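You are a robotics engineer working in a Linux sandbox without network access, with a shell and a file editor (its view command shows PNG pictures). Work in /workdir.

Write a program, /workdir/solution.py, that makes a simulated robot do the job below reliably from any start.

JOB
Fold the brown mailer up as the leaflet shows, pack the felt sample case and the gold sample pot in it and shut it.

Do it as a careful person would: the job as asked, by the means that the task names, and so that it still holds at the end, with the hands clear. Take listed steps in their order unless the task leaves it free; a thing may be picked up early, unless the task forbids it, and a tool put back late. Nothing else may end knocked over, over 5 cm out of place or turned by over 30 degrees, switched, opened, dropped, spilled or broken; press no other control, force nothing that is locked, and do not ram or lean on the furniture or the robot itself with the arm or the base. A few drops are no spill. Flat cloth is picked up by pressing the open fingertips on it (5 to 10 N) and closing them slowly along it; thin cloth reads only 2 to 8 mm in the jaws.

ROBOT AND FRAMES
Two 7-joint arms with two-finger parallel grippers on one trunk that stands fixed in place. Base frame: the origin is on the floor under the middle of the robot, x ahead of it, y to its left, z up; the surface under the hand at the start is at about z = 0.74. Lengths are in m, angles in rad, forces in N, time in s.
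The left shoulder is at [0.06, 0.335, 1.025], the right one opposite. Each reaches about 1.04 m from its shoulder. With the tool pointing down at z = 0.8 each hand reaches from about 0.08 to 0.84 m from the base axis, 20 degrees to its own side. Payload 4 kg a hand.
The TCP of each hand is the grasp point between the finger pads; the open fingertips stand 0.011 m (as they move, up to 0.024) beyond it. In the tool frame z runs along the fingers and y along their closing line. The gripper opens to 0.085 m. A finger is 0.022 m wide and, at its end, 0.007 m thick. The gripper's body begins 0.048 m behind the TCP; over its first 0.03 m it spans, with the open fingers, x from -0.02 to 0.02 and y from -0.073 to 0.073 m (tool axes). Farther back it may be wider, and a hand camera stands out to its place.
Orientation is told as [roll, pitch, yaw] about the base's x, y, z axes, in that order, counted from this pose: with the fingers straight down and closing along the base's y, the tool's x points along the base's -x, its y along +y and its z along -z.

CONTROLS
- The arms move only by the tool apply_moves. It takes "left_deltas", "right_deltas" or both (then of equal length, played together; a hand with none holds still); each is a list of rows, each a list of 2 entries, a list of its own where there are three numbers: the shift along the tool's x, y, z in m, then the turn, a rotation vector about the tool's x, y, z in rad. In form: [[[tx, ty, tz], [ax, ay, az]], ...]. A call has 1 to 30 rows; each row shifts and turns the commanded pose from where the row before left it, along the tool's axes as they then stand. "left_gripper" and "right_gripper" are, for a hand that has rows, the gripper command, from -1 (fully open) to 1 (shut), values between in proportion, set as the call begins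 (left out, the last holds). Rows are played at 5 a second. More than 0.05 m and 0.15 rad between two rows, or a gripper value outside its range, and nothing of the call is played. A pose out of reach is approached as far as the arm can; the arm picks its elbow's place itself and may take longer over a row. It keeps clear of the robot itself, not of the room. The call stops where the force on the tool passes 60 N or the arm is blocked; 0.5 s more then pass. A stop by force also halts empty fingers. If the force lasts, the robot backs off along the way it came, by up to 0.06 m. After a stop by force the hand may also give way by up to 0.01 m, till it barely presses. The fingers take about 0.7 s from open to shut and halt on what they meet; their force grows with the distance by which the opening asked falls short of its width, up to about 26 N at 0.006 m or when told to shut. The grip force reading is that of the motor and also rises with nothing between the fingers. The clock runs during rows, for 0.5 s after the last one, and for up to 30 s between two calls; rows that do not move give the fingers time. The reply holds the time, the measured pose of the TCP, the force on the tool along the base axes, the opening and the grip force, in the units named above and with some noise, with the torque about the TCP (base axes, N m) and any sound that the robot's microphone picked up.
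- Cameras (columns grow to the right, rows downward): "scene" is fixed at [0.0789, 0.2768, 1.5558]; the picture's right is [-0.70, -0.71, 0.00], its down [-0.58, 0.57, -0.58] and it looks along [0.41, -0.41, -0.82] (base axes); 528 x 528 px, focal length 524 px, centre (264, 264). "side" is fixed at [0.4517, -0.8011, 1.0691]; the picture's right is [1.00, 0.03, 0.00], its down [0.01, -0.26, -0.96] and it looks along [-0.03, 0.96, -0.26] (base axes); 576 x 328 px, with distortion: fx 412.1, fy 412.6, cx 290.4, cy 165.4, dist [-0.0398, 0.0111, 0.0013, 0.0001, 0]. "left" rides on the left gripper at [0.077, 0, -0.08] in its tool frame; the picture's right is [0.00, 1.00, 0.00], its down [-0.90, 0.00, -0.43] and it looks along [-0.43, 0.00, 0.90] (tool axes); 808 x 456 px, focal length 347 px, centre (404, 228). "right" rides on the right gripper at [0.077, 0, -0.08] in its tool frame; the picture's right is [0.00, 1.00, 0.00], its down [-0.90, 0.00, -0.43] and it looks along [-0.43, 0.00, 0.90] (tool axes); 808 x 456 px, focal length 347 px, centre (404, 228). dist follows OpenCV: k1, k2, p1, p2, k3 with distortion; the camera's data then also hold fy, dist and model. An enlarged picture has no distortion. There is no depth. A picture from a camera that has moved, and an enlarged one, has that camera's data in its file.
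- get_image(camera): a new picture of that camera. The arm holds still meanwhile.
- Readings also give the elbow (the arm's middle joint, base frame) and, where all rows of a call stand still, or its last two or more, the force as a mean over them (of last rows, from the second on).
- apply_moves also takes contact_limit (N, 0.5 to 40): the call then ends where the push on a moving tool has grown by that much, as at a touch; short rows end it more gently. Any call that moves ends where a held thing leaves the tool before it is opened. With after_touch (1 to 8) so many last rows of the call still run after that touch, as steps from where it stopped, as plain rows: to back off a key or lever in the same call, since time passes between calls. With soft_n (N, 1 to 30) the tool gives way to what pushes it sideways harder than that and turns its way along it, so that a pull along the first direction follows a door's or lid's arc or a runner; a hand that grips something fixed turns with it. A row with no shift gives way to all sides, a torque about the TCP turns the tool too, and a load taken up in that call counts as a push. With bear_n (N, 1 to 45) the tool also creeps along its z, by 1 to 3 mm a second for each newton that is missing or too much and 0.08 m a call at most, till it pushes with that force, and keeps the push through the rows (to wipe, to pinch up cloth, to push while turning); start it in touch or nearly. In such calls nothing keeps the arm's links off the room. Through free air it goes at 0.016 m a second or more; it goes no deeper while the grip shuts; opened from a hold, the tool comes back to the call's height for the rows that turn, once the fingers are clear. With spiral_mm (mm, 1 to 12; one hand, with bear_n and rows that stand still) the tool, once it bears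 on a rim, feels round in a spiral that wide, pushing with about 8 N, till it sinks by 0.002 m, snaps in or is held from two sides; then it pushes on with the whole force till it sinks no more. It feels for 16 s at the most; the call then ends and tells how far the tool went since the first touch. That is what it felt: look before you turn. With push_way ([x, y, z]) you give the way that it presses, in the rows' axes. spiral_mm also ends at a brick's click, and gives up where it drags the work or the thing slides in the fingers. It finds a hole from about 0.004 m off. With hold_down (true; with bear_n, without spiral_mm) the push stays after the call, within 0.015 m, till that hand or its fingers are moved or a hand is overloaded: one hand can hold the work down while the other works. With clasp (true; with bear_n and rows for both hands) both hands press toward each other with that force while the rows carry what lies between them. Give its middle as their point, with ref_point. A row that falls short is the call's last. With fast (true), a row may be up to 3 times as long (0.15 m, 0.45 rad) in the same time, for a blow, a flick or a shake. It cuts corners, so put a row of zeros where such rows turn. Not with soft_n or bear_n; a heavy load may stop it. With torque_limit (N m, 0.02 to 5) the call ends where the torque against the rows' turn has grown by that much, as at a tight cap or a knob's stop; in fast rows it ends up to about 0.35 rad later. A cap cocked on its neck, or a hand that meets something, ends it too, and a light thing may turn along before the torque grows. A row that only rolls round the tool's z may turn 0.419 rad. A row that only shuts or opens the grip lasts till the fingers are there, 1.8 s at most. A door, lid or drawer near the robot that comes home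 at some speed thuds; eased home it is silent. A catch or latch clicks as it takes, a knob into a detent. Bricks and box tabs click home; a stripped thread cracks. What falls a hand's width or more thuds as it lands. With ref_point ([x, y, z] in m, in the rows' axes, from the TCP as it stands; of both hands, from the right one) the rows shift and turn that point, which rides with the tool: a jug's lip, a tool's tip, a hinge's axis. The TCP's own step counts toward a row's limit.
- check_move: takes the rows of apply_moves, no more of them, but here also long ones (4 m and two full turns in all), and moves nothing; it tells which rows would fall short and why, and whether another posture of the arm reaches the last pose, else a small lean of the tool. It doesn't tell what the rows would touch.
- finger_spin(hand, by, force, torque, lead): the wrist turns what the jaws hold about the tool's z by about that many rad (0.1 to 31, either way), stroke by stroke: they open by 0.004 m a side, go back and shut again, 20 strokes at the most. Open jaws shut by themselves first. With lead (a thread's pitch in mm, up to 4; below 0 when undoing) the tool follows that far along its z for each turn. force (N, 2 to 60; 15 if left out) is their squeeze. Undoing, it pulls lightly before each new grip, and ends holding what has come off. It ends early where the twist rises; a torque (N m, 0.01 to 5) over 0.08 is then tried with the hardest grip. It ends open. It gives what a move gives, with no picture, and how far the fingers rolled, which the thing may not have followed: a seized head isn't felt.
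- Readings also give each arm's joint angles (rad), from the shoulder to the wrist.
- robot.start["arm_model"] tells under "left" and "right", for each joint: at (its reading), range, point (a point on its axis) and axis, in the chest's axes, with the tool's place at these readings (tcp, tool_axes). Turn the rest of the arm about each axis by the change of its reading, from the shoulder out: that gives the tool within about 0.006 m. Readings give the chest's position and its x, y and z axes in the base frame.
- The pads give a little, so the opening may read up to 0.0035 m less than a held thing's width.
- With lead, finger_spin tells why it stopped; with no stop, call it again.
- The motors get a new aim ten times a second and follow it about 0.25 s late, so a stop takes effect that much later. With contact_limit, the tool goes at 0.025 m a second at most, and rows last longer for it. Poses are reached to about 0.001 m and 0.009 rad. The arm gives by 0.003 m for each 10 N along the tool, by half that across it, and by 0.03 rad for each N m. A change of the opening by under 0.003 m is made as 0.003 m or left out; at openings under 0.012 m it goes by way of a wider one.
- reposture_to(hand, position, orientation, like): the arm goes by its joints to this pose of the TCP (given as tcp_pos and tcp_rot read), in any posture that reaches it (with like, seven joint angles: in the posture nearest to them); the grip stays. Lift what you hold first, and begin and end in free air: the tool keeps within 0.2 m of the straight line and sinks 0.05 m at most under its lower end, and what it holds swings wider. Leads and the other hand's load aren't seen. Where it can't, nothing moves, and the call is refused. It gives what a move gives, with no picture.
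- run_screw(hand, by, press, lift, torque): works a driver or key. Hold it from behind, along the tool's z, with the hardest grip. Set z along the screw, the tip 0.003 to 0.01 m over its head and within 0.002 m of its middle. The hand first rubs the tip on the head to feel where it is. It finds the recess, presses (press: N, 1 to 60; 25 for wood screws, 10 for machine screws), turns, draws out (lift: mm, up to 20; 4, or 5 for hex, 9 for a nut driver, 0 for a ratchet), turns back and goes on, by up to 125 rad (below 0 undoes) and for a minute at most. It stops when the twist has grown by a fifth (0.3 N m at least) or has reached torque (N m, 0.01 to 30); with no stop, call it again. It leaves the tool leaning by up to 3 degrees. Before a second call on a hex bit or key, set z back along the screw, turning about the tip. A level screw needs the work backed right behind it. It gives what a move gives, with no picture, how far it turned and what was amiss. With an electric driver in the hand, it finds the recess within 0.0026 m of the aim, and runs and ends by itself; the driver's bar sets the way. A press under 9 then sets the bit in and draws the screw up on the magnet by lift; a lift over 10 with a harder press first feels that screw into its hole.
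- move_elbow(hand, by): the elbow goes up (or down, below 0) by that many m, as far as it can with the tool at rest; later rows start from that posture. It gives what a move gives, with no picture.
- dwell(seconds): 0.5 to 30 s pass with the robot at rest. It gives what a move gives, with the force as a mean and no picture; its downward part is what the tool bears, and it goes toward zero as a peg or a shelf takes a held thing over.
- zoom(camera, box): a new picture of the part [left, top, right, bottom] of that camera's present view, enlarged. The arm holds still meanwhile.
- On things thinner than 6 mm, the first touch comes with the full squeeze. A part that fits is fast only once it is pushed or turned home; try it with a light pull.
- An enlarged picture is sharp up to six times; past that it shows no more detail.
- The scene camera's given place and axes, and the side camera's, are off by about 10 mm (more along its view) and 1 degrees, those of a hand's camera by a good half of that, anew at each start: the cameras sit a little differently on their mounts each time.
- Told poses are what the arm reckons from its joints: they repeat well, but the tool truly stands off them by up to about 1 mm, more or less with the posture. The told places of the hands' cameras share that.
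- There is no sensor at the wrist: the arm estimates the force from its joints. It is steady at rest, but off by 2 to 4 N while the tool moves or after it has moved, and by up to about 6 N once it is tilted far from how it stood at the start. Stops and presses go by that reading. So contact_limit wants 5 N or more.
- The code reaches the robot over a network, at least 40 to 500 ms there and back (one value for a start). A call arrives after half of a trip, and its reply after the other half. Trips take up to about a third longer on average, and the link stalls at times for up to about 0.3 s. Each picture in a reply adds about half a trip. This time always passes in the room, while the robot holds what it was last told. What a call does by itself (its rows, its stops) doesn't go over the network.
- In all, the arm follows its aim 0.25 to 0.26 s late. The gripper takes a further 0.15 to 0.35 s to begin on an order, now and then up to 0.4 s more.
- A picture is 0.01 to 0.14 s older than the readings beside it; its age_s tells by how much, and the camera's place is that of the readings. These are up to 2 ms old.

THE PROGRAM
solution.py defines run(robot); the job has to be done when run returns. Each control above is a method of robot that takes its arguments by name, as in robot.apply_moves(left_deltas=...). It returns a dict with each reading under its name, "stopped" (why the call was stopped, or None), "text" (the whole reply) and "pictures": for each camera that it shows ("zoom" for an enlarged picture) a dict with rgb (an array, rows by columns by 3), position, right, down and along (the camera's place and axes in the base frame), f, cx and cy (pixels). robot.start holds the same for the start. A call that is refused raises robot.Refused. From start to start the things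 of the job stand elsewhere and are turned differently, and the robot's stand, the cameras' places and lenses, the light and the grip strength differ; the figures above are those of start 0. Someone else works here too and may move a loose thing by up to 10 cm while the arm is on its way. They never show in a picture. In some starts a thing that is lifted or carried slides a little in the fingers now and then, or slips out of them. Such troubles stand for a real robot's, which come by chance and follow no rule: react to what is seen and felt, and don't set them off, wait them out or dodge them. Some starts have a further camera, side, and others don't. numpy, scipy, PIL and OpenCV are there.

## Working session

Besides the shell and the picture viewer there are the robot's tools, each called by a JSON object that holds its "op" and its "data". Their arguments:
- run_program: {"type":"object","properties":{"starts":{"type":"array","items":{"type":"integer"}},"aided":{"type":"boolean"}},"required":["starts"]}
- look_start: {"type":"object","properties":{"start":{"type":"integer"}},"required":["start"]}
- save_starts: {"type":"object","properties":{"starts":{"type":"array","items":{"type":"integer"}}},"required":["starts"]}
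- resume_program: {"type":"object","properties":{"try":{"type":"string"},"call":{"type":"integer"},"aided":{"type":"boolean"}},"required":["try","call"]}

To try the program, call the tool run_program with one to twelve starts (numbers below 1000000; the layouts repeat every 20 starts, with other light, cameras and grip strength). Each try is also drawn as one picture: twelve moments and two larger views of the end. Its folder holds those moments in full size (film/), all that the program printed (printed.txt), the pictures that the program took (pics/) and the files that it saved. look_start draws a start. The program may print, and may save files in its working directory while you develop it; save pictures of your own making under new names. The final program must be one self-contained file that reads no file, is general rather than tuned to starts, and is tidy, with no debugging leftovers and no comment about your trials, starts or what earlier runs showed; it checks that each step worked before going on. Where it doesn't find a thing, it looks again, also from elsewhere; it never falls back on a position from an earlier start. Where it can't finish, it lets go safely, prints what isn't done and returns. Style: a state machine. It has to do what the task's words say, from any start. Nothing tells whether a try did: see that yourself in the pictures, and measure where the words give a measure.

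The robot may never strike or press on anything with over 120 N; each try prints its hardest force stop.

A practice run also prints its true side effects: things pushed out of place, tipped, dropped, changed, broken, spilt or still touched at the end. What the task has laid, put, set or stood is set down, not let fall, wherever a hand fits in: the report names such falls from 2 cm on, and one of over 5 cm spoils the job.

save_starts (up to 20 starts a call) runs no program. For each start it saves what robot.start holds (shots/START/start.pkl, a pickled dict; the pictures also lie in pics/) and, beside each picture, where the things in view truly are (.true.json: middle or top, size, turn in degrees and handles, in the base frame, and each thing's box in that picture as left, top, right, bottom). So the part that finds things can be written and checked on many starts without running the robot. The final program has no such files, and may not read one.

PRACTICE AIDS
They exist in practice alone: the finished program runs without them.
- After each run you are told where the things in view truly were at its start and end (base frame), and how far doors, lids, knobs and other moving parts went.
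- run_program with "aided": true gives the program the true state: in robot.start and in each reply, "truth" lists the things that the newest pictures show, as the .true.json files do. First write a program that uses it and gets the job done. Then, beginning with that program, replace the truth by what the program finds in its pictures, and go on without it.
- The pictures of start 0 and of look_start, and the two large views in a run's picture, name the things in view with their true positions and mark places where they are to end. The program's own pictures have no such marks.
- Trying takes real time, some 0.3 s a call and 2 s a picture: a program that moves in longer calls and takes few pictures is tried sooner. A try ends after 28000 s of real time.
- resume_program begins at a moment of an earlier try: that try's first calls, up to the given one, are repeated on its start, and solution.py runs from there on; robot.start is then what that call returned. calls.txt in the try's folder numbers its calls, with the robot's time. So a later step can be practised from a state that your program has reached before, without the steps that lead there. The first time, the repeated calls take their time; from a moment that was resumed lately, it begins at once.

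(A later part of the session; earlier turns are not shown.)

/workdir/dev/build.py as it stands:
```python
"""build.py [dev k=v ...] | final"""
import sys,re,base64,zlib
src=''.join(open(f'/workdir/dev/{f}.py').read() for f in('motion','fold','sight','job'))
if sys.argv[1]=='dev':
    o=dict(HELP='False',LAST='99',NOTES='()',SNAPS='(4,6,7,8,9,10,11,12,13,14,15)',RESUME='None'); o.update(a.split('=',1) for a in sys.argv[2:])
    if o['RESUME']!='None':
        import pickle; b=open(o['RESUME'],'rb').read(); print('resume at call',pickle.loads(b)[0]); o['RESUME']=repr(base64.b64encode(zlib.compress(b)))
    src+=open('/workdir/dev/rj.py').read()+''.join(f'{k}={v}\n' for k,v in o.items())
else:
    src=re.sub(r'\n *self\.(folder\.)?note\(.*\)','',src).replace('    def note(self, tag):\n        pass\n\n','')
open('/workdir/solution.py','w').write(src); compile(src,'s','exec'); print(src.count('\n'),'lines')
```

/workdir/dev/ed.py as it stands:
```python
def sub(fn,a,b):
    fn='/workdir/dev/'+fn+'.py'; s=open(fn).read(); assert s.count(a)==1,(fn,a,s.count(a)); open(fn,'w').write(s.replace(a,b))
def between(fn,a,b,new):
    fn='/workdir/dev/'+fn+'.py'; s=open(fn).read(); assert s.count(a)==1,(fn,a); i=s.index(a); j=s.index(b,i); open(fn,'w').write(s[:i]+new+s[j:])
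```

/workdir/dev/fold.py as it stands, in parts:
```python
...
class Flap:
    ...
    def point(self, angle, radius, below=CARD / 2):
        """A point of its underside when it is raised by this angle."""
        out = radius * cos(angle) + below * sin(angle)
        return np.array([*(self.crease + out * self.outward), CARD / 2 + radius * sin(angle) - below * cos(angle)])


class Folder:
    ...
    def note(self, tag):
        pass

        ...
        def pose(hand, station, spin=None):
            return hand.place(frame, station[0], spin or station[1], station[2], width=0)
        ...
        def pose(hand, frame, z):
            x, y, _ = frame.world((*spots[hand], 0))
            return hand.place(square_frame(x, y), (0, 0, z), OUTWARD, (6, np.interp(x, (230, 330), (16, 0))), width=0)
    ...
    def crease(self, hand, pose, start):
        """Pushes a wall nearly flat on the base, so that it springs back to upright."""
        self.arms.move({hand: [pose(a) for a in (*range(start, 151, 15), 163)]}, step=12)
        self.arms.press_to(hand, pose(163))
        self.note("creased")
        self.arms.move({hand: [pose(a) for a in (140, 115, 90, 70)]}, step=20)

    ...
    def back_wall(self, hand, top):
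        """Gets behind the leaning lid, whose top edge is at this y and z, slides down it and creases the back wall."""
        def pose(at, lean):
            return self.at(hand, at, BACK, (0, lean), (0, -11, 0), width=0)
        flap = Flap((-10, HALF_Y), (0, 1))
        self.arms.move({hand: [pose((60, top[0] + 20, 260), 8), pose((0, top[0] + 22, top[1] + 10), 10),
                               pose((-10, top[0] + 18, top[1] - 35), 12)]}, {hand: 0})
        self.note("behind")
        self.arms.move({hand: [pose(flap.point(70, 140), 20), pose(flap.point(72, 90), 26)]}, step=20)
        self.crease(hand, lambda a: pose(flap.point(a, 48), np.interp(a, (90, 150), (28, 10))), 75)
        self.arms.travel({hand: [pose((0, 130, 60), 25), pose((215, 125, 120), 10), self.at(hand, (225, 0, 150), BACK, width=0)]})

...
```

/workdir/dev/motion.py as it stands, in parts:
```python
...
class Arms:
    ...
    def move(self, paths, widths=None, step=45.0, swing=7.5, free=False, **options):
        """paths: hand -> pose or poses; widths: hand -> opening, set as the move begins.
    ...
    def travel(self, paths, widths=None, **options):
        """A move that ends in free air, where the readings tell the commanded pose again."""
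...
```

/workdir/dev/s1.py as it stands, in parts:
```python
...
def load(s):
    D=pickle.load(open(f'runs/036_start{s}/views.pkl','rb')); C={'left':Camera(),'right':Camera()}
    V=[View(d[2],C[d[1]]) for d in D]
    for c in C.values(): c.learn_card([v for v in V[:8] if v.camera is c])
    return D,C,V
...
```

```bash
cd /workdir; python - <<'E'
import sys; sys.path.insert(0,'dev')
from ed import *
between('fold',"        self.arms.move({hand: [pose((60, top[0]","        self.arms.travel({hand: [pose((0, 130",'''        self.arms.move({hand: [pose((60, top[0] + 20, 260), 8), pose((0, top[0] + 22, top[1] + 10), 12),
                               pose((-10, top[0] + 18, top[1] - 35), 16)]}, {hand: 0})
        self.note("behind")
        self.arms.move({hand: [pose(flap.point(a, radius), 29) for a, radius in ((72, 160), (92, 145), (97, 100))]}, step=20)
        self.crease(hand, lambda a: pose(flap.point(a, 48), np.interp(a, (100, 150), (28, 10))), 100)
''')
sub('fold',"(*range(start, 151, 15), 163)","(*range(start, 156, 15), 163)")
E
V=1 timeout 560 python dev/lj.py 14 4 4 2>&1 | bash /tmp/flt | cut -c1-190 | tail -4;  timeout 560 python dev/lj.py 14 4 2>&1 | bash /tmp/flt | cut -c1-190 | grep -v "    see True" | head -40
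```

```text
  behind   t104 [358 -56] -91 front28 back62 | 
  creased  t111 [357 -56] -92 front28 back161 tuck-78 rbe-90 lbe-90 | Rknuckle0:tuck=8 Rknuckle1:tuck=8 Rblock:tuck=1
    see True [ 0.1  0.1 -0.1] [85]
4  the back wall t115 [357 -56] -92 front28 back85 tuck-75 rbe-45 lbe-45 | Rblock:tuck=0
4  the back wall t115 [357 -56] -92 front28 back85 tuck-75 rbe-45 lbe-45 | Rknuckle0:tuck=8 Rknuckle1:tuck=8 Rblock:tuck=1
5 the work place t132 [459 -55] -90 front28 back83 tuck-76 rbe-44 lbe-44 | 
6 the front wall t157 [460 -55] -90 front88 back83 tuck-76 rfe-45 rbe-44 lfe-45 lbe-44 | Rback1:front=3
7  right ears in t183 [460 -55] -90 front83 back84 tuck-76 rfe75 rbe69 lfe-45 lbe-44 | Rback0:rbe=4 Rfoll0:rfe=1 Rback1:rfe=1 Rfoll1:rfe=3 Rknuckle1:rfe=3
8  right wall in t241 [468 -55] -90 front85 back84 tuck-76 lfe-44 lbe-44 | Rknuckle1:rin=2 Rknuckle0:rin=1 Rback1:rin=0 CLICK=1 Lback0:rtop=24
9 e left ears in t282 [468 -55] -90 front81 back85 tuck-76 lfe74 lbe69 | Rcoup1:rtop=3 Lcoup1:lwing=1 Lback1:lbe=1 Lfoll1:lfe=1 Lknuckle0:lfe=2 Lback0:lfe=2 Lfoll0:lfe=3 !Lelb=387
10 e left wall in t340 [463 -55] -89 front83 back84 tuck-76 | Lknuckle0:lin=3 Lknuckle1:lin=1 CLICK=1 !Lelb=389
11 lt sample case t370 [478 -49] -81 front84 back84 tuck-76 | 
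12 old sample pot t408 [479 -47] -82 front82 back84 tuck-76 | Rcoup1:front=1
13 d the wings in t460 [486 -43] -79 front83 back81 tuck-76 rwing90 lwing91 |  !Lelb=439
Trouble at 'bend the tuck flap': the tuck flap is not between the fingers
TROUBLE    t493 [465 -53] -88 front84 back82 tuck-76 rwing90 lwing90 | 
Trouble at 'bend the tuck flap': the tuck flap is not between the fingers
TROUBLE    t516 [469 -52] -86 front84 back82 tuck-76 rwing89 lwing89 | 
Trouble at 'bend the tuck flap': the tuck flap is not between the fingers
TROUBLE    t538 [471 -50] -85 front85 back82 tuck-76 rwing89 lwing89 | 
Trouble at 'bend the tuck flap': the tuck flap is not between the fingers
TROUBLE    t561 [474 -48] -83 front85 back82 tuck-76 rwing89 lwing89 | 
Not done: bend the tuck flap, shut the lid.
```

```bash
cd /workdir; python - <<'E'
import pickle
for s in 116,115,117,103:
    for t in pickle.load(open(f'runs/037_start{s}/tracks.pkl','rb')):
        a=t['true'][1]
        if 30<a.get('back',0)<70: print(s,t['n'],t['true'][0].round(),{k:round(a[k]) for k in('back','lid','tuck') if k in a})
E
grep -E "swung|behind|creased" runs/037_start103/log.txt | head -3 | cut -c1-150; grep -n "block\|knuckle\|palm\|body" dev/lsim.py | cut -c1-420 | head
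```

```text
116 212 [376. -54. -87.] {'back': 56, 'lid': 1, 'tuck': 4}
115 160 [348. -58. -89.] {'back': 58, 'lid': 1, 'tuck': 4}
117 78 [377. -59. -88.] {'back': 57, 'lid': 1, 'tuck': 4}
103 96 [377. -58. -88.] {'back': 57, 'lid': 1, 'tuck': 4}
  swung    #90 t134 [376 -58] -89.0 0 front25 back125 lid8 tuck-29 L[-1,0,33]w53 R[-1,3,7]w3 E211 q6 [0.4 0.7]
  behind   #97 t149 [374 -58] -89.0 0 front25 back55 tuck16 L[-2,1,31]w53 R[0,2,1]w0 E211 q6 [0.4 1.2]
  creased  #103 t158 [374 -58] -89.0 0 front25 back162 rbe-71 lbe-71 L[-2,1,31]w53 R[4,-7,39]w0 E210 q6 [0.4 0.8]
32:    def body(n):
34:        return (f'<body name="{n}"><joint name="{n}" pos="{v([*pv,0])}" axis="{ax[0]} {ax[1]} 0" stiffness="{k}" damping="{k*0.03}" frictionloss="{k*0.03}" armature="4e-5" range="-178 178" solreffriction="0.004 1" solimpfriction="0.99 0.999 0.001"/>'
35:                f'<geom class="card" type="mesh" mesh="{slab(o)}"/>'+''.join(body(c) for c in P if P[c][0]==n)+'</body>')
36:    box=f'<body name="base" pos="0.45 0 0.7414"><joint type="free" name="base" armature="0"/><geom class="card" type="mesh" mesh="{slab(rect(-93.2,93.2,-56.5,56.5))}"/>'+''.join(body(c) for c in P if P[c][0]=='base')+'</body>'
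44:        s=f'<body name="{h}" pos="0.4 {0.3-0.6*i} 1.1" gravcomp="1"><freejoint name="{h}"/><inertial pos="0 0 0" mass="3" diaginertia=".03 .03 .03"/><site name="{h}"/>'
45:        s+=g(prism([(-20,-50),(20,-50),(42,-82),(37,-101),(-37,-101),(-42,-82)],15),'palm')+g(cyl(38.5,-101,-310),'body')+g(cub(-55,-32,14,-123,-84),'block')+g(cam,'cam')+g(cub(37,79,45,-171,-135),'bump')
49:            s+=f'<body gravcomp="1">{J("k",13.2,-77.5)}'+g(prism([(8,-73),(17,-83),(55,-37),(46,-29)],17,k),f'knuckle{j}')
50:            s+=f'<body gravcomp="1">{J("f",50.2,-33.5)}'+g(cub(0,0,0,0,0) if 0 else mesh([(x,k*y,z) for x in(-11,11) for y in(42.7,49.4) for z in(-26.5,11)]),f'pad{j}','pad')
51:            s+=g(prism([(48,-30),(55.7,-30),(55.7,0),(54,4.5),(48,4.5)],7.5,k),f'back{j}')+g(prism([(44,-36),(55.7,-26),(70,-34),(72,-44),(62,-46),(46,-40)],11,k),f'foll{j}')+'</body></body>'
52:            s+=f'<body gravcomp="1">{J("d",30.6,-83.5)}'+g(prism([(56,-93),(68,-94),(75,-38),(63,-36)],13.5,k),f'coup{j}')+'</body>'
```

```bash
cd /workdir; python - <<'E'
import sys; sys.path.insert(0,'dev')
from ed import *
between('fold',"        self.arms.move({hand: [pose((60, top[0]","        self.arms.travel({hand: [pose((0, 130",'''        self.arms.move({hand: [pose((60, top[0] + 30, 260), 5), pose((0, top[0] + 31, max(top[1] - 128, 40)), 15),
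                               pose((-10, 135, 36), 30)]}, {hand: 0})
        self.note("behind")
        self.crease(hand, lambda a: pose(flap.point(a, 48), np.interp(a, (90, 150), (28, 10))), 60)
''')
sub('fold',"(*range(start, 156, 15), 163)","(*range(start, 151, 15), 163)")
sub('fold',"whose top edge is at this y and z, slides down it and creases","whose top edge is at this y and z, and creases")
E
V=1 timeout 560 python dev/lj.py 14 4 4 2>&1 | bash /tmp/flt | cut -c1-190 | tail -4;  timeout 560 python dev/lj.py 14 4 2>&1 | bash /tmp/flt | cut -c1-190 | grep -v "    see True" | head -40
```

```text
  behind   t104 [358 -56] -91 front28 back62 | 
  creased  t109 [357 -56] -92 front28 back161 tuck-2 rbe-90 lbe-90 | 
    see True [ 0.1  0.1 -0.1] [85]
4  the back wall t114 [357 -56] -92 front28 back85 tuck-2 rbe-45 lbe-45 | 
4  the back wall t114 [357 -56] -92 front28 back85 tuck-2 rbe-45 lbe-45 | 
5 the work place t131 [459 -55] -90 front28 back83 tuck-2 rbe-45 lbe-45 | 
6 the front wall t161 [460 -55] -90 front88 back83 tuck-3 rfe-45 rbe-44 lfe-45 lbe-45 | Rback1:front=3
7  right ears in t187 [460 -55] -90 front84 back85 tuck-3 rfe75 rbe69 lfe-45 lbe-44 | Rback0:rbe=5 Rfoll0:rfe=1 Rback1:rfe=2 Rfoll1:rfe=5 Rknuckle1:rfe=3
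8  right wall in t244 [467 -55] -90 front85 back85 tuck-3 lfe-44 lbe-44 | Rknuckle1:rin=2 Rknuckle0:rin=1 CLICK=1 Lback0:rtop=23
9 e left ears in t286 [467 -55] -90 front81 back86 tuck-3 lfe74 lbe69 | Rcoup1:rtop=3 Lback1:lbe=1 Lcoup1:lwing=0 Lfoll1:lfe=1 Lknuckle0:lfe=2 Lback0:lfe=2 Lfoll0:lfe=3 !Lelb=387
10 e left wall in t344 [461 -55] -90 front83 back85 tuck-3 | Lknuckle0:lin=3 Lknuckle1:lin=1 CLICK=1 !Lelb=388
11 lt sample case t374 [473 -50] -83 front84 back85 tuck-3 | 
12 old sample pot t405 [486 -40] -76 front83 back85 tuck-3 | 
13 d the wings in t476 [469 -52] -87 front85 back81 tuck-3 rwing90 lwing91 | Rknuckle1:rwing=0 Lknuckle0:lwing=0 !Lelb=384
14  the tuck flap t501 [471 -51] -86 front85 back86 lid-3 tuck45 rwing90 lwing90 | 
Trouble at 'shut the lid': the lid did not stay
TROUBLE    t531 [466 -50] -86 front81 back92 lid41 tuck60 rwing89 lwing89 |  !Lelb=367
13 d the wings in t537 [466 -50] -86 front81 back92 lid40 tuck59 rwing89 lwing89 | 
14  the tuck flap t537 [466 -50] -86 front81 back92 lid40 tuck59 rwing89 lwing89 | 
Trouble at 'shut the lid': the lid did not stay
TROUBLE    t567 [460 -49] -86 front81 back90 lid45 tuck60 rwing89 lwing89 | 
Trouble at 'fold the wings in': the side wall is not between the fingers
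TROUBLE    t580 [477 -28] -86 front81 back88 lid59 tuck72 rwing89 lwing89 | Rback1:tuck=1 Rfoll1:tuck=1
      unsound [470.5 -46.9 -84.9] 70 err 1.71 bare 0.136 [0.6 1.1 0.3]
Trouble at 'fold the wings in': the side wall is not between the fingers
TROUBLE    t598 [493  -5] -86 front81 back90 lid59 tuck69 rwing89 lwing89 | Rback1:tuck=2 Rfoll1:tuck=1 !Lelb=367
      unsound [490.8 -14.3 -85.6] 185 err 0.96 bare 0.104 [0.6 0.9 0.1]
Trouble at 'fold the wings in': the side wall is not between the fingers
TROUBLE    t615 [510  19] -86 front81 back90 lid59 tuck69 rwing89 lwing89 | Rfoll1:tuck=1 Rback1:tuck=2
      unsound [507.4   9.4 -85.7] 187 err 0.96 bare 0.105 [0.6 0.9 0.1]
Trouble at 'fold the wings in': the side wall is not between the fingers
TROUBLE    t632 [526  42] -86 front81 back90 lid59 tuck69 rwing89 lwing89 | Rfoll1:tuck=1 Rback1:tuck=2
Not done: fold the wings in, bend the tuck flap, shut the lid.
```

```bash
cd /workdir; python dev/build.py dev HELP=True "SNAPS=(4,8,10,11,12,13,14,15)"
```

```text
1598 lines
```

{"op": "run_program", "data": {"starts": [136,137,125,135,120,123], "aided": true}}

```text
start 136: the program ran to its end; ended at 1029 s after 601 calls; force stops 1, the hardest at 60 N; side effects: none; picture: runs/038_start136/film.png
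truly, at the start (base frame, m): brown mailer middle [0.357, -0.049, 0.741], turned -80.0 degrees; felt sample case middle [0.481, 0.205, 0.748], turned -21.0 degrees; brown mailer inside top [0.361, -0.048, 0.743], turned -80.0 degrees; gold sample pot middle [0.504, -0.346, 0.748], turned 149.0 degrees; brown mailer left back ear middle [0.421, 0.078, 0.741], turned to 0.0 degrees (shut 90.0, open 0.0); brown mailer left lid wing middle [0.508, 0.082, 0.741], turned to 0.0 degrees (shut 90.0, open 0.0); brown mailer left inner wall middle [0.326, 0.137, 0.741], turned to 0.0 degrees (shut 90.0, open 0.0); brown mailer left wall top middle [0.331, 0.105, 0.741], turned to 0.0 degrees (shut 90.0, open 0.0); brown mailer left outer wall middle [0.336, 0.072, 0.741], turned to -0.0 degrees (shut 90.0, open 0.0); brown mailer right inner wall middle [0.388, -0.234, 0.741], turned to 0.0 degrees (shut 90.0, open 0.0); brown mailer right wall top middle [0.383, -0.203, 0.741], turned to 0.0 degrees (shut 90.0, open 0.0); brown mailer right back ear middle [0.459, -0.148, 0.741], turned to 0.0 degrees (shut 90.0, open 0.0); brown mailer right outer wall middle [0.377, -0.17, 0.741], turned to -0.0 degrees (shut 90.0, open 0.0); brown mailer right lid wing middle [0.543, -0.123, 0.741], turned to 0.0 degrees (shut 90.0, open 0.0); brown mailer back wall middle [0.442, -0.035, 0.741], turned to -0.0 degrees (shut 90.0, open 0.0); brown mailer lid middle [0.525, -0.021, 0.741], turned to -0.0 degrees (shut 90.0, open 0.0)
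truly, at the end (base frame, m): brown mailer middle [0.456, -0.053, 0.741], turned -90.0 degrees; gold sample pot middle [0.457, -0.09, 0.751], turned -172.0 degrees; brown mailer left wall top middle [0.455, 0.037, 0.801], turned to 90.4 degrees (shut 90.0, open 0.0); brown mailer right wall top middle [0.456, -0.143, 0.801], turned to 87.1 degrees (shut 90.0, open 0.0); brown mailer left outer wall middle [0.455, 0.041, 0.771], turned to 89.5 degrees (shut 90.0, open 0.0); brown mailer left lid wing middle [0.455, 0.029, 0.778], turned to 91.0 degrees (shut 90.0, open 0.0); brown mailer right outer wall middle [0.456, -0.147, 0.771], turned to 89.5 degrees (shut 90.0, open 0.0); brown mailer left inner wall middle [0.455, 0.033, 0.771], turned to 88.9 degrees (shut 90.0, open 0.0); brown mailer right lid wing middle [0.456, -0.135, 0.778], turned to 90.9 degrees (shut 90.0, open 0.0); brown mailer right inner wall middle [0.456, -0.139, 0.772], turned to 92.2 degrees (shut 90.0, open 0.0); brown mailer right front ear middle [0.424, -0.143, 0.77], turned to 89.5 degrees (shut 90.0, open 0.0); brown mailer right back ear middle [0.487, -0.143, 0.769], turned to 89.5 degrees (shut 90.0, open 0.0); brown mailer lid middle [0.456, -0.053, 0.8], turned to 89.8 degrees (shut 90.0, open 0.0); brown mailer back wall middle [0.512, -0.053, 0.771], turned to 91.2 degrees (shut 90.0, open 0.0); brown mailer tuck flap middle [0.402, -0.053, 0.772], turned to 89.8 degrees (shut 90.0, open 0.0); brown mailer front wall middle [0.399, -0.053, 0.771], turned to 89.1 degrees (shut 90.0, open 0.0)
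truly, parts that move: brown mailer left back ear turns from 90 (shut) to 0 (open) degrees: 0 at the start, -77.7 to 132 on the way, 89.5 at the end; brown mailer left lid wing turns from 90 (shut) to 0 (open) degrees: 0 at the start, -1.5 to 172 on the way, 91 at the end; brown mailer left inner wall turns from 90 (shut) to 0 (open) degrees: 0 at the start, -10.8 to 107.7 on the way, 88.9 at the end; brown mailer left wall top turns from 90 (shut) to 0 (open) degrees: 0 at the start, -3.6 to 98 on the way, 90.4 at the end; brown mailer left outer wall turns from 90 (shut) to 0 (open) degrees: -0 at the start, -0.1 to 90.4 on the way, 89.5 at the end; brown mailer right inner wall turns from 90 (shut) to 0 (open) degrees: 0 at the start, -12.8 to 118.8 on the way, 92.2 at the end; brown mailer right wall top turns from 90 (shut) to 0 (open) degrees: 0 at the start, -3.4 to 95 on the way, 87.1 at the end; brown mailer right back ear turns from 90 (shut) to 0 (open) degrees: 0 at the start, -77.7 to 128.3 on the way, 89.5 at the end
Trouble at 'roll the right wall in': stopped in row 3 (left hand): the force on the tool passed its limit at 60 N (the readings are from after the stop); the commanded pose is now the measured one
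Trouble at 'fold the left ears in': stopped in row 13 (left hand): the arm was blocked (upper arm on something outside); the commanded pose is now the measured one
Trouble at 'fold the left ears in': stopped in row 14 (left hand): the arm was blocked (upper arm on something outside); the commanded pose is now the measured one
Trouble in letting go: stopped in row 3 (left hand): the arm was blocked (hand on something outside); the commanded pose is now the measured one
Trouble at 'fold the left ears in': stopped in row 14 (left hand): the arm was blocked (upper arm on something outside); the commanded pose is now the measured one
Done: the mailer is folded, packed and shut.

start 137: the program ran to its end; ended at 722 s after 441 calls; force stops 0; side effects: none; picture: runs/038_start137/film.png
truly, at the start (base frame, m): brown mailer middle [0.455, -0.051, 0.741], turned -60.0 degrees; felt sample case middle [0.433, 0.269, 0.748], turned -105.0 degrees; brown mailer inside top [0.459, -0.049, 0.743], turned -60.0 degrees; gold sample pot middle [0.541, -0.316, 0.748], turned 82.0 degrees; brown mailer right front ear middle [0.44, -0.193, 0.741], turned to -0.0 degrees (shut 90.0, open 0.0); brown mailer right inner wall middle [0.55, -0.214, 0.741], turned to 0.0 degrees (shut 90.0, open 0.0); brown mailer right wall top middle [0.533, -0.186, 0.741], turned to 0.0 degrees (shut 90.0, open 0.0); brown mailer right outer wall middle [0.517, -0.158, 0.741], turned to -0.0 degrees (shut 90.0, open 0.0); brown mailer left lid wing middle [0.552, 0.124, 0.741], turned to 0.0 degrees (shut 90.0, open 0.0); brown mailer left back ear middle [0.471, 0.091, 0.741], turned to 0.0 degrees (shut 90.0, open 0.0); brown mailer lid middle [0.603, 0.034, 0.741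], turned to -0.0 degrees (shut 90.0, open 0.0); brown mailer right back ear middle [0.586, -0.108, 0.741], turned to 0.0 degrees (shut 90.0, open 0.0); brown mailer front wall middle [0.381, -0.094, 0.741], turned to 0.0 degrees (shut 90.0, open 0.0); brown mailer left wall top middle [0.377, 0.084, 0.741], turned to 0.0 degrees (shut 90.0, open 0.0); brown mailer left outer wall middle [0.394, 0.055, 0.741], turned to -0.0 degrees (shut 90.0, open 0.0); brown mailer left inner wall middle [0.361, 0.112, 0.741], turned to 0.0 degrees (shut 90.0, open 0.0)
truly, at the end (base frame, m): brown mailer middle [0.456, -0.058, 0.741], turned -88.0 degrees; felt sample case middle [0.457, -0.03, 0.751], turned -158.0 degrees; gold sample pot middle [0.459, -0.095, 0.751], turned 123.0 degrees; brown mailer left wall top middle [0.453, 0.032, 0.801], turned to 87.8 degrees (shut 90.0, open 0.0); brown mailer right wall top middle [0.46, -0.148, 0.801], turned to 83.6 degrees (shut 90.0, open 0.0); brown mailer left outer wall middle [0.452, 0.035, 0.771], turned to 89.5 degrees (shut 90.0, open 0.0); brown mailer left lid wing middle [0.453, 0.024, 0.777], turned to 90.5 degrees (shut 90.0, open 0.0); brown mailer right outer wall middle [0.46, -0.152, 0.771], turned to 89.6 degrees (shut 90.0, open 0.0); brown mailer left inner wall middle [0.453, 0.028, 0.772], turned to 91.5 degrees (shut 90.0, open 0.0); brown mailer right lid wing middle [0.46, -0.14, 0.777], turned to 90.6 degrees (shut 90.0, open 0.0); brown mailer right inner wall middle [0.46, -0.145, 0.772], turned to 95.6 degrees (shut 90.0, open 0.0); brown mailer right front ear middle [0.428, -0.15, 0.77], turned to 89.5 degrees (shut 90.0, open 0.0); brown mailer right back ear middle [0.491, -0.147, 0.769],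 turned to 89.5 degrees (shut 90.0, open 0.0); brown mailer lid middle [0.457, -0.058, 0.799], turned to 90.4 degrees (shut 90.0, open 0.0); brown mailer back wall middle [0.512, -0.056, 0.771], turned to 91.3 degrees (shut 90.0, open 0.0); brown mailer tuck flap middle [0.402, -0.061, 0.771], turned to 89.2 degrees (shut 90.0, open 0.0)
truly, parts that move: brown mailer right front ear turns from 90 (shut) to 0 (open) degrees: -0 at the start, -78 to 138.7 on the way, 89.5 at the end; brown mailer right inner wall turns from 90 (shut) to 0 (open) degrees: 0 at the start, -13.6 to 115.8 on the way, 95.6 at the end; brown mailer right wall top turns from 90 (shut) to 0 (open) degrees: 0 at the start, -3.3 to 95 on the way, 83.6 at the end; brown mailer right outer wall turns from 90 (shut) to 0 (open) degrees: -0 at the start, -0.1 to 91.2 on the way, 89.6 at the end; brown mailer left lid wing turns from 90 (shut) to 0 (open) degrees: 0 at the start, -1.5 to 172 on the way, 90.5 at the end; brown mailer left back ear turns from 90 (shut) to 0 (open) degrees: 0 at the start, -74.1 to 134.3 on the way, 89.5 at the end; brown mailer lid turns from 90 (shut) to 0 (open) degrees: -0 at the start, -23.4 to 90.4 on the way, 90.4 at the end; brown mailer right back ear turns from 90 (shut) to 0 (open) degrees: 0 at the start, -74.1 to 129.7 on the way, 89.5 at the end
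Done: the mailer is folded, packed and shut.

start 125: the program ran to its end; ended at 806 s after 501 calls; force stops 0; side effects: none; picture: runs/038_start125/film.png
truly, at the start (base frame, m): brown mailer middle [0.488, 0.148, 0.741], turned -151.0 degrees; felt sample case middle [0.475, 0.422, 0.748], turned -62.0 degrees; brown mailer inside top [0.49, 0.145, 0.743], turned -151.0 degrees; gold sample pot middle [0.529, -0.218, 0.748], turned -106.0 degrees; brown mailer right lid wing middle [0.479, -0.052, 0.741], turned to 0.0 degrees (shut 90.0, open 0.0); brown mailer right back ear middle [0.428, 0.019, 0.741], turned to 0.0 degrees (shut 90.0, open 0.0); brown mailer lid middle [0.57, -0.002, 0.741], turned to -0.0 degrees (shut 90.0, open 0.0); brown mailer back wall middle [0.529, 0.072, 0.741], turned to -0.0 degrees (shut 90.0, open 0.0); brown mailer tuck flap middle [0.608, -0.072, 0.741], turned to -0.0 degrees (shut 90.0, open 0.0); brown mailer right outer wall middle [0.38, 0.089, 0.741], turned to -0.0 degrees (shut 90.0, open 0.0); brown mailer right wall top middle [0.351, 0.073, 0.741], turned to 0.0 degrees (shut 90.0, open 0.0); brown mailer right inner wall middle [0.323, 0.058, 0.741], turned to 0.0 degrees (shut 90.0, open 0.0); brown mailer left front ear middle [0.548, 0.277, 0.741], turned to -0.0 degrees (shut 90.0, open 0.0); brown mailer left lid wing middle [0.661, 0.047, 0.741], turned to 0.0 degrees (shut 90.0, open 0.0); brown mailer right front ear middle [0.347, 0.167, 0.741], turned to -0.0 degrees (shut 90.0, open 0.0); brown mailer left back ear middle [0.629, 0.129, 0.741], turned to 0.0 degrees (shut 90.0, open 0.0)
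truly, at the end (base frame, m): brown mailer middle [0.453, -0.058, 0.741], turned -86.0 degrees; felt sample case middle [0.452, -0.03, 0.751], turned -156.0 degrees; brown mailer inside top [0.457, -0.058, 0.743], turned -86.0 degrees; gold sample pot middle [0.457, -0.096, 0.751], turned -64.0 degrees; brown mailer left wall top middle [0.446, 0.032, 0.801], turned to 84.2 degrees (shut 90.0, open 0.0); brown mailer right wall top middle [0.46, -0.148, 0.801], turned to 84.0 degrees (shut 90.0, open 0.0); brown mailer left outer wall middle [0.446, 0.035, 0.771], turned to 89.6 degrees (shut 90.0, open 0.0); brown mailer right outer wall middle [0.46, -0.151, 0.771], turned to 89.6 degrees (shut 90.0, open 0.0); brown mailer left lid wing middle [0.447, 0.024, 0.777], turned to 90.6 degrees (shut 90.0, open 0.0); brown mailer left inner wall middle [0.446, 0.028, 0.772], turned to 95.0 degrees (shut 90.0, open 0.0); brown mailer right lid wing middle [0.459, -0.139, 0.777], turned to 90.5 degrees (shut 90.0, open 0.0); brown mailer right inner wall middle [0.46, -0.144, 0.772], turned to 95.3 degrees (shut 90.0, open 0.0); brown mailer left front ear middle [0.414, 0.03, 0.77], turned to 89.5 degrees (shut 90.0, open 0.0); brown mailer left back ear middle [0.477, 0.034, 0.769], turned to 89.5 degrees (shut 90.0, open 0.0); brown mailer right front ear middle [0.428, -0.15, 0.77], turned to 89.5 degrees (shut 90.0, open 0.0); brown mailer right back ear middle [0.491, -0.145, 0.769], turned to 89.5 degrees (shut 90.0, open 0.0)
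truly, parts that move: brown mailer right lid wing turns from 90 (shut) to 0 (open) degrees: 0 at the start, 0 to 172 on the way, 90.5 at the end; brown mailer right back ear turns from 90 (shut) to 0 (open) degrees: 0 at the start, -74 to 129.2 on the way, 89.5 at the end; brown mailer lid turns from 90 (shut) to 0 (open) degrees: -0 at the start, -24.6 to 90.6 on the way, 90.6 at the end; brown mailer back wall turns from 90 (shut) to 0 (open) degrees: -0 at the start, -0 to 162.6 on the way, 91.3 at the end; brown mailer tuck flap turns from 90 (shut) to 0 (open) degrees: -0 at the start, -28.5 to 105.7 on the way, 89 at the end; brown mailer right outer wall turns from 90 (shut) to 0 (open) degrees: -0 at the start, -0.1 to 90.4 on the way, 89.6 at the end; brown mailer right wall top turns from 90 (shut) to 0 (open) degrees: 0 at the start, -3.5 to 95 on the way, 84 at the end; brown mailer right inner wall turns from 90 (shut) to 0 (open) degrees: 0 at the start, -12.8 to 110.7 on the way, 95.3 at the end
Done: the mailer is folded, packed and shut.

start 135: the program ran to its end; ended at 913 s after 532 calls; force stops 0; side effects: none; picture: runs/038_start135/film.png
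truly, at the start (base frame, m): brown mailer middle [0.425, -0.057, 0.741], turned 8.0 degrees; felt sample case middle [0.584, 0.262, 0.748], turned -128.0 degrees; brown mailer inside top [0.425, -0.053, 0.743], turned 8.0 degrees; gold sample pot middle [0.338, -0.278, 0.748], turned -19.0 degrees; brown mailer front wall middle [0.437, -0.142, 0.741], turned to 0.0 degrees (shut 90.0, open 0.0); brown mailer lid middle [0.402, 0.112, 0.741], turned to -0.0 degrees (shut 90.0, open 0.0); brown mailer right lid wing middle [0.505, 0.127, 0.741], turned to 0.0 degrees (shut 90.0, open 0.0); brown mailer back wall middle [0.414, 0.029, 0.741], turned to -0.0 degrees (shut 90.0, open 0.0); brown mailer tuck flap middle [0.392, 0.192, 0.741], turned to -0.0 degrees (shut 90.0, open 0.0); brown mailer right back ear middle [0.528, 0.043, 0.741], turned to 0.0 degrees (shut 90.0, open 0.0); brown mailer right front ear middle [0.551, -0.125, 0.741], turned to -0.0 degrees (shut 90.0, open 0.0); brown mailer left front ear middle [0.323, -0.156, 0.741], turned to -0.0 degrees (shut 90.0, open 0.0); brown mailer left lid wing middle [0.3, 0.099, 0.741], turned to 0.0 degrees (shut 90.0, open 0.0); brown mailer left back ear middle [0.3, 0.012, 0.741], turned to 0.0 degrees (shut 90.0, open 0.0); brown mailer right outer wall middle [0.547, -0.04, 0.741], turned to -0.0 degrees (shut 90.0, open 0.0); brown mailer right wall top middle [0.58, -0.036, 0.741], turned to 0.0 degrees (shut 90.0, open 0.0)
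truly, at the end (base frame, m): brown mailer middle [0.452, -0.058, 0.741], turned -89.0 degrees; felt sample case middle [0.449, -0.03, 0.751], turned -159.0 degrees; brown mailer inside top [0.456, -0.058, 0.743], turned -89.0 degrees; gold sample pot middle [0.452, -0.095, 0.751], turned 21.0 degrees; brown mailer left wall top middle [0.45, 0.032, 0.801], turned to 86.8 degrees (shut 90.0, open 0.0); brown mailer right wall top middle [0.454, -0.148, 0.801], turned to 85.6 degrees (shut 90.0, open 0.0); brown mailer left outer wall middle [0.45, 0.036, 0.771], turned to 89.5 degrees (shut 90.0, open 0.0); brown mailer right outer wall middle [0.454, -0.151, 0.771], turned to 89.5 degrees (shut 90.0, open 0.0); brown mailer left lid wing middle [0.45, 0.024, 0.777], turned to 90.9 degrees (shut 90.0, open 0.0); brown mailer right lid wing middle [0.454, -0.139, 0.777], turned to 91.0 degrees (shut 90.0, open 0.0); brown mailer left inner wall middle [0.45, 0.029, 0.772], turned to 92.5 degrees (shut 90.0, open 0.0); brown mailer right inner wall middle [0.454, -0.144, 0.772], turned to 93.6 degrees (shut 90.0, open 0.0); brown mailer left back ear middle [0.481, 0.033, 0.769], turned to 89.5 degrees (shut 90.0, open 0.0); brown mailer right front ear middle [0.422, -0.149, 0.77], turned to 89.5 degrees (shut 90.0, open 0.0); brown mailer left front ear middle [0.418, 0.032, 0.77], turned to 89.5 degrees (shut 90.0, open 0.0); brown mailer right back ear middle [0.485, -0.147, 0.769], turned to 89.5 degrees (shut 90.0, open 0.0)
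truly, parts that move: brown mailer front wall turns from 90 (shut) to 0 (open) degrees: 0 at the start, 0 to 161 on the way, 89.1 at the end; brown mailer lid turns from 90 (shut) to 0 (open) degrees: -0 at the start, -23.8 to 90.2 on the way, 90.2 at the end; brown mailer right lid wing turns from 90 (shut) to 0 (open) degrees: 0 at the start, 0 to 172 on the way, 91 at the end; brown mailer back wall turns from 90 (shut) to 0 (open) degrees: -0 at the start, -0.1 to 161.8 on the way, 91.3 at the end; brown mailer tuck flap turns from 90 (shut) to 0 (open) degrees: -0 at the start, -27.7 to 112.5 on the way, 89.4 at the end; brown mailer right back ear turns from 90 (shut) to 0 (open) degrees: 0 at the start, -68.2 to 129.4 on the way, 89.5 at the end; brown mailer right front ear turns from 90 (shut) to 0 (open) degrees: -0 at the start, -78.3 to 139.6 on the way, 89.5 at the end; brown mailer left front ear turns from 90 (shut) to 0 (open) degrees: -0 at the start, -78.3 to 148.5 on the way, 89.5 at the end
Trouble at 'raise the back wall': the fingers do not find the card
Trouble at 'raise the back wall': the fingers do not find the card
Done: the mailer is folded, packed and shut.

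start 120: the program ran to its end; ended at 800 s after 471 calls; force stops 0; side effects: none; picture: runs/038_start120/film.png
truly, at the start (base frame, m): brown mailer middle [0.378, -0.091, 0.741], turned -81.0 degrees; felt sample case middle [0.473, 0.232, 0.748], turned 121.0 degrees; brown mailer inside top [0.382, -0.09, 0.743], turned -81.0 degrees; gold sample pot middle [0.528, -0.282, 0.748], turned -175.0 degrees; brown mailer left lid wing middle [0.53, 0.039, 0.741], turned to 0.0 degrees (shut 90.0, open 0.0); brown mailer left back ear middle [0.443, 0.036, 0.741], turned to 0.0 degrees (shut 90.0, open 0.0); brown mailer right back ear middle [0.48, -0.191, 0.741], turned to 0.0 degrees (shut 90.0, open 0.0); brown mailer right inner wall middle [0.409, -0.277, 0.741], turned to 0.0 degrees (shut 90.0, open 0.0); brown mailer right wall top middle [0.403, -0.245, 0.741], turned to 0.0 degrees (shut 90.0, open 0.0); brown mailer right outer wall middle [0.398, -0.212, 0.741], turned to -0.0 degrees (shut 90.0, open 0.0); brown mailer right lid wing middle [0.564, -0.165, 0.741], turned to 0.0 degrees (shut 90.0, open 0.0); brown mailer left inner wall middle [0.347, 0.094, 0.741], turned to 0.0 degrees (shut 90.0, open 0.0); brown mailer left wall top middle [0.352, 0.063, 0.741], turned to 0.0 degrees (shut 90.0, open 0.0); brown mailer lid middle [0.546, -0.063, 0.741], turned to -0.0 degrees (shut 90.0, open 0.0); brown mailer left outer wall middle [0.358, 0.03, 0.741], turned to -0.0 degrees (shut 90.0, open 0.0); brown mailer tuck flap middle [0.626, -0.05, 0.741], turned to -0.0 degrees (shut 90.0, open 0.0)
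truly, at the end (base frame, m): brown mailer middle [0.458, -0.05, 0.741], turned -86.0 degrees; felt sample case middle [0.456, -0.022, 0.751], turned 24.0 degrees; brown mailer inside top [0.462, -0.05, 0.743], turned -86.0 degrees; gold sample pot middle [0.459, -0.089, 0.751], turned -136.0 degrees; brown mailer left lid wing middle [0.45, 0.031, 0.818], turned to 91.1 degrees (shut 90.0, open 0.0); brown mailer left wall top middle [0.451, 0.04, 0.8], turned to 90.5 degrees (shut 90.0, open 0.0); brown mailer right lid wing middle [0.462, -0.132, 0.818], turned to 90.8 degrees (shut 90.0, open 0.0); brown mailer right wall top middle [0.465, -0.14, 0.801], turned to 88.0 degrees (shut 90.0, open 0.0); brown mailer left outer wall middle [0.451, 0.043, 0.771], turned to 89.5 degrees (shut 90.0, open 0.0); brown mailer left inner wall middle [0.452, 0.036, 0.771], turned to 88.8 degrees (shut 90.0, open 0.0); brown mailer left back ear middle [0.482, 0.042, 0.769], turned to 89.5 degrees (shut 90.0, open 0.0); brown mailer right outer wall middle [0.465, -0.143, 0.771], turned to 89.5 degrees (shut 90.0, open 0.0); brown mailer left front ear middle [0.42, 0.037, 0.769], turned to 89.5 degrees (shut 90.0, open 0.0); brown mailer right inner wall middle [0.464, -0.136, 0.772], turned to 91.3 degrees (shut 90.0, open 0.0); brown mailer right back ear middle [0.496, -0.138, 0.769], turned to 89.5 degrees (shut 90.0, open 0.0); brown mailer right front ear middle [0.434, -0.142, 0.769], turned to 89.5 degrees (shut 90.0, open 0.0)
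truly, parts that move: brown mailer left lid wing turns from 90 (shut) to 0 (open) degrees: 0 at the start, -1.5 to 172 on the way, 91.1 at the end; brown mailer left back ear turns from 90 (shut) to 0 (open) degrees: 0 at the start, -76.8 to 132.9 on the way, 89.5 at the end; brown mailer right back ear turns from 90 (shut) to 0 (open) degrees: 0 at the start, -76.8 to 131.7 on the way, 89.5 at the end; brown mailer right inner wall turns from 90 (shut) to 0 (open) degrees: 0 at the start, -12.2 to 111.6 on the way, 91.3 at the end; brown mailer right wall top turns from 90 (shut) to 0 (open) degrees: 0 at the start, -3.4 to 95 on the way, 88 at the end; brown mailer right outer wall turns from 90 (shut) to 0 (open) degrees: -0 at the start, -0.1 to 91 on the way, 89.5 at the end; brown mailer right lid wing turns from 90 (shut) to 0 (open) degrees: 0 at the start, 0 to 172 on the way, 90.8 at the end; brown mailer left inner wall turns from 90 (shut) to 0 (open) degrees: 0 at the start, -11.5 to 109.7 on the way, 88.8 at the end
Trouble at 'make room': the gold sample pot is not in the fingers
Done: the mailer is folded, packed and shut.

start 123: the program ran to its end; ended at 719 s after 450 calls; force stops 0; side effects: none; picture: runs/038_start123/film.png
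truly, at the start (base frame, m): brown mailer middle [0.463, 0.006, 0.741], turned -63.0 degrees; felt sample case middle [0.538, 0.293, 0.748], turned -128.0 degrees; brown mailer inside top [0.466, 0.008, 0.743], turned -63.0 degrees; gold sample pot middle [0.429, -0.277, 0.748], turned 36.0 degrees; brown mailer left back ear middle [0.487, 0.147, 0.741], turned to 0.0 degrees (shut 90.0, open 0.0); brown mailer left lid wing middle [0.57, 0.176, 0.741], turned to 0.0 degrees (shut 90.0, open 0.0); brown mailer left wall top middle [0.393, 0.146, 0.741], turned to 0.0 degrees (shut 90.0, open 0.0); brown mailer left inner wall middle [0.379, 0.175, 0.741], turned to 0.0 degrees (shut 90.0, open 0.0); brown mailer left outer wall middle [0.408, 0.117, 0.741], turned to -0.0 degrees (shut 90.0, open 0.0); brown mailer back wall middle [0.54, 0.045, 0.741], turned to -0.0 degrees (shut 90.0, open 0.0); brown mailer lid middle [0.615, 0.083, 0.741], turned to -0.0 degrees (shut 90.0, open 0.0); brown mailer right front ear middle [0.438, -0.134, 0.741], turned to -0.0 degrees (shut 90.0, open 0.0); brown mailer tuck flap middle [0.687, 0.119, 0.741], turned to -0.0 degrees (shut 90.0, open 0.0); brown mailer left front ear middle [0.336, 0.071, 0.741], turned to -0.0 degrees (shut 90.0, open 0.0); brown mailer right wall top middle [0.532, -0.133, 0.741], turned to 0.0 degrees (shut 90.0, open 0.0); brown mailer right inner wall middle [0.547, -0.162, 0.741], turned to 0.0 degrees (shut 90.0, open 0.0)
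truly, at the end (base frame, m): brown mailer middle [0.454, -0.057, 0.741], turned -87.0 degrees; gold sample pot middle [0.458, -0.094, 0.751], turned 77.0 degrees; brown mailer left wall top middle [0.449, 0.033, 0.801], turned to 88.4 degrees (shut 90.0, open 0.0); brown mailer right wall top middle [0.459, -0.147, 0.801], turned to 75.9 degrees (shut 90.0, open 0.0); brown mailer left outer wall middle [0.449, 0.037, 0.771], turned to 89.5 degrees (shut 90.0, open 0.0); brown mailer right outer wall middle [0.459, -0.15, 0.771], turned to 89.7 degrees (shut 90.0, open 0.0); brown mailer left lid wing middle [0.45, 0.025, 0.778], turned to 90.6 degrees (shut 90.0, open 0.0); brown mailer right lid wing middle [0.458, -0.138, 0.778], turned to 90.8 degrees (shut 90.0, open 0.0); brown mailer right inner wall middle [0.459, -0.143, 0.773], turned to 103.2 degrees (shut 90.0, open 0.0); brown mailer left inner wall middle [0.449, 0.03, 0.772], turned to 90.9 degrees (shut 90.0, open 0.0); brown mailer left front ear middle [0.417, 0.032, 0.77], turned to 89.5 degrees (shut 90.0, open 0.0); brown mailer right front ear middle [0.427, -0.148, 0.77], turned to 89.5 degrees (shut 90.0, open 0.0); brown mailer right back ear middle [0.49, -0.145, 0.769], turned to 89.5 degrees (shut 90.0, open 0.0); brown mailer lid middle [0.454, -0.057, 0.8], turned to 89.7 degrees (shut 90.0, open 0.0); brown mailer back wall middle [0.51, -0.054, 0.771], turned to 91.2 degrees (shut 90.0, open 0.0); brown mailer tuck flap middle [0.4, -0.06, 0.773], turned to 89.9 degrees (shut 90.0, open 0.0)
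truly, parts that move: brown mailer left back ear turns from 90 (shut) to 0 (open) degrees: 0 at the start, -66.7 to 132.2 on the way, 89.5 at the end; brown mailer left lid wing turns from 90 (shut) to 0 (open) degrees: 0 at the start, -1.5 to 172 on the way, 90.6 at the end; brown mailer left wall top turns from 90 (shut) to 0 (open) degrees: 0 at the start, -3.5 to 98.7 on the way, 88.4 at the end; brown mailer left inner wall turns from 90 (shut) to 0 (open) degrees: 0 at the start, -12.6 to 109 on the way, 90.9 at the end; brown mailer left outer wall turns from 90 (shut) to 0 (open) degrees: -0 at the start, -0.1 to 90.4 on the way, 89.5 at the end; brown mailer back wall turns from 90 (shut) to 0 (open) degrees: -0 at the start, -0 to 161.2 on the way, 91.2 at the end; brown mailer lid turns from 90 (shut) to 0 (open) degrees: -0 at the start, -23.8 to 89.7 on the way, 89.7 at the end; brown mailer right front ear turns from 90 (shut) to 0 (open) degrees: -0 at the start, -78.4 to 143.5 on the way, 89.5 at the end
Done: the mailer is folded, packed and shut.
```

```bash
cd /workdir; grep -c HELPED runs/038_*/log.txt; cat runs/038_start120/log.txt | awk '/^13 /{p=1} p' | bash /tmp/lg | sed -E 's/ [lr]wing(8[6-9]|9[0-4])//g' | cut -c1-170; echo; for s in 136 137 125 135 123; do echo $s; awk '/^14 /{p=1} p' runs/038_start$s/log.txt | bash /tmp/lg | sed -E 's/ [lr]wing(8[6-9]|9[0-4])//g; s/ E[0-9]+ q6.*//; s/ [lr](top|in)[0-9]+//g' | cut -c1-150 | grep -v "^  # .*move_e"; done
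```

```text
runs/038_start120/log.txt:5
runs/038_start123/log.txt:4
runs/038_start125/log.txt:3
runs/038_start135/log.txt:4
runs/038_start136/log.txt:6
runs/038_start137/log.txt:3
13 the wings in #416 t701 [459 -56] -88.0 0 L[0,0,2]w0 R[0,1,-1]w30 E353 q6 [ 0.7 -0.3]
    see #418 False 2 [1.5 0.7 0.2] n234 e0.9 b0.086 d0.2 1.7s
    HELPED
  tuck     #428 t728 [461 -56] -87.0 0 back85 lid-24 tuck94 L[3,-1,3]w10 R[1,4,3]w3 E306 q6 [ 0.1 -1.1]
    see #437 False 2 [1.6 1.1 0.2] n268 e1.0 b0.167 d0.2 1.3s
    HELPED
14 he tuck flap #438 t741 [460 -56] -87.0 0 lid-7 tuck44 L[0,-1,2]w30 R[0,1,-1]w40 E272 q6 [0.1 0. ]
  # 446 move_e l E 287 [ 0.1  1.  -0.   1.5 -1.   1.   0.5]
    see #449 False 2 [ 2.1  1.4 -1. ] n195 e1.0 b0.040 d0.3 1.2s
    HELPED
  closing  #451 t768 [465 -55] -88.0 0 lid52 tuck91 L[5,0,2]w0 R[-4,2,4]w63 E365 q6 [0.3 1. ]
  bent     #454 t770 [466 -55] -88.0 0 lid51 tuck103 L[6,1,2]w0 R[-3,1,3]w62 E283 q6 [1. 1.]
  closing  #455 t773 [467 -55] -87.0 0 lid61 tuck104 L[7,0,3]w0 R[-3,-2,12]w64 E283 q6 [1.  0.6]
  pressed  #457 t776 [461 -54] -87.0 0 lid85 tuck51 L[4,0,3]w0 R[3,2,6]w86 E282 q6 [1.  0.5]
    see #464 False 2 [1.  0.4 0.2] n228 e0.8 b0.126 d0.2 1.8s
    HELPED
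  home     #466 t794 [458 -50] -86.0 0 lid86 tuck44 L[0,1,0]w0 R[0,1,2]w0 E282 q6 [1.  0.5]
15 shut the lid #471 t798 [458 -50] -86.0 0 L[1,0,1]w0 R[1,1,-1]w0 E206 q6 [1. 1.]

136
14 he tuck flap #550 t939 [464 -88] -82.0 0 lid-7 tuck44 L[0,1,1]w30 R[1,1,-4]w40
    see #568 True 1 [-0.6 -0.4 -0.1] n216 e0.9 b0.003 d0.2 0.7s rwing(70,91)
    see #578 False 2 [ 0.2 -1.7 -0.4] n198 e1.0 b0.048 d0.3 1.4s rwing(70,91)
    HELPED
  closing  #581 t998 [464 -53] -90.0 0 lid49 tuck98 L[2,2,0]w0 R[-4,0,4]w64
  bent     #582 t999 [464 -53] -90.0 0 lid50 tuck104 L[3,1,1]w0 R[-5,-1,3]w64
  closing  #583 t1002 [464 -53] -90.0 0 lid72 tuck103 L[4,2,0]w0 R[-3,0,0]w63
  pressed  #585 t1005 [457 -53] -90.0 0 lid86 tuck93 L[0,1,1]w0 R[4,0,2]w85
  home     #596 t1023 [456 -53] -90.0 0 lid89 tuck90 L[0,1,0]w0 R[0,-1,1]w0
15 shut the lid #601 t1027 [456 -53] -90.0 0 L[1,1,2]w0 R[0,0,-2]w0
137
14 he tuck flap #409 t671 [460 -60] -88.0 0 lid-7 tuck43 L[-2,2,1]w30 R[0,-1,-1]w40
    see #418 True 2 [ 1.4 -0.5 -1.1] n211 e1.0 b0.037 d0.3 1.2s
  closing  #420 t693 [462 -59] -88.0 0 lid52 tuck96 L[2,4,-1]w0 R[-5,0,5]w64
  bent     #422 t694 [463 -59] -88.0 0 lid50 tuck106 L[2,4,-1]w0 R[-7,0,4]w64
  closing  #423 t697 [464 -59] -88.0 0 lid72 tuck105 L[3,4,-1]w0 R[-4,0,3]w63
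  pressed  #425 t700 [457 -58] -88.0 0 lid87 tuck92 L[-1,4,-1]w0 R[2,-1,4]w85
  home     #435 t716 [456 -58] -88.0 0 lid90 tuck89 L[0,2,-1]w0 R[-1,-1,3]w0
15 shut the lid #441 t721 [456 -58] -88.0 0 L[0,1,-1]w0 R[-2,-1,0]w0
125
14 he tuck flap #470 t756 [461 -60] -87.0 0 lid-8 tuck44 L[0,-1,2]w30 R[0,0,-1]w40
  closing  #482 t779 [464 -58] -86.0 0 lid51 tuck100 L[1,-1,3]w0 R[-4,-1,5]w63
  bent     #483 t780 [465 -58] -86.0 0 lid51 tuck106 L[2,-1,3]w0 R[-5,0,5]w63
  closing  #484 t783 [466 -59] -86.0 0 lid73 tuck102 L[2,-1,3]w0 R[-3,0,0]w62
  pressed  #486 t786 [454 -57] -86.0 0 lid86 tuck93 L[-2,-2,2]w0 R[1,1,5]w85
  home     #496 t802 [453 -58] -86.0 0 lid90 tuck89 L[-2,-1,3]w0 R[0,0,3]w0
15 shut the lid #501 t805 [453 -58] -86.0 0 L[-1,-1,3]w0 R[-1,1,-1]w0
135
14 he tuck flap #500 t859 [456 -59] -88.0 0 lid-7 tuck44 L[-2,0,2]w30 R[1,1,-1]w40
    see #509 True 1 [ 0.1  0.3 -1. ] n166 e0.8 b0.000 d0.3 0.7s
  closing  #511 t882 [460 -58] -89.0 0 lid50 tuck96 L[2,0,2]w0 R[-3,0,6]w63
  bent     #513 t884 [460 -56] -89.0 0 lid49 tuck107 L[2,1,4]w0 R[-4,-1,5]w63
  closing  #514 t886 [460 -56] -89.0 0 lid60 tuck112 L[2,1,5]w0 R[0,0,7]w64
  pressed  #516 t890 [453 -58] -89.0 0 lid87 tuck93 L[0,0,4]w0 R[3,0,4]w85
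  home     #527 t907 [452 -58] -89.0 0 lid90 tuck89 L[0,0,2]w0 R[-1,-1,3]w0
15 shut the lid #532 t911 [452 -58] -89.0 0 L[-1,1,2]w0 R[1,1,0]w0
123
14 he tuck flap #418 t671 [457 -58] -87.0 0 lid-7 tuck45 L[2,2,-1]w30 R[1,1,0]w40
  closing  #429 t691 [461 -58] -88.0 0 lid53 tuck93 L[4,0,0]w0 R[-4,1,4]w63
  bent     #431 t693 [461 -57] -88.0 0 lid52 tuck103 L[5,-1,1]w0 R[-6,-1,4]w63
  closing  #432 t695 [462 -57] -88.0 0 lid73 tuck102 L[5,-1,0]w0 R[-2,0,4]w63
  pressed  #434 t698 [455 -56] -87.0 0 lid89 tuck91 L[3,-1,-2]w0 R[3,0,6]w85
  home     #445 t714 [454 -57] -87.0 0 lid90 tuck90 L[1,0,-1]w0 R[-2,0,2]w0
15 shut the lid #450 t718 [454 -57] -87.0 0 L[1,1,-2]w0 R[0,1,0]w0
```

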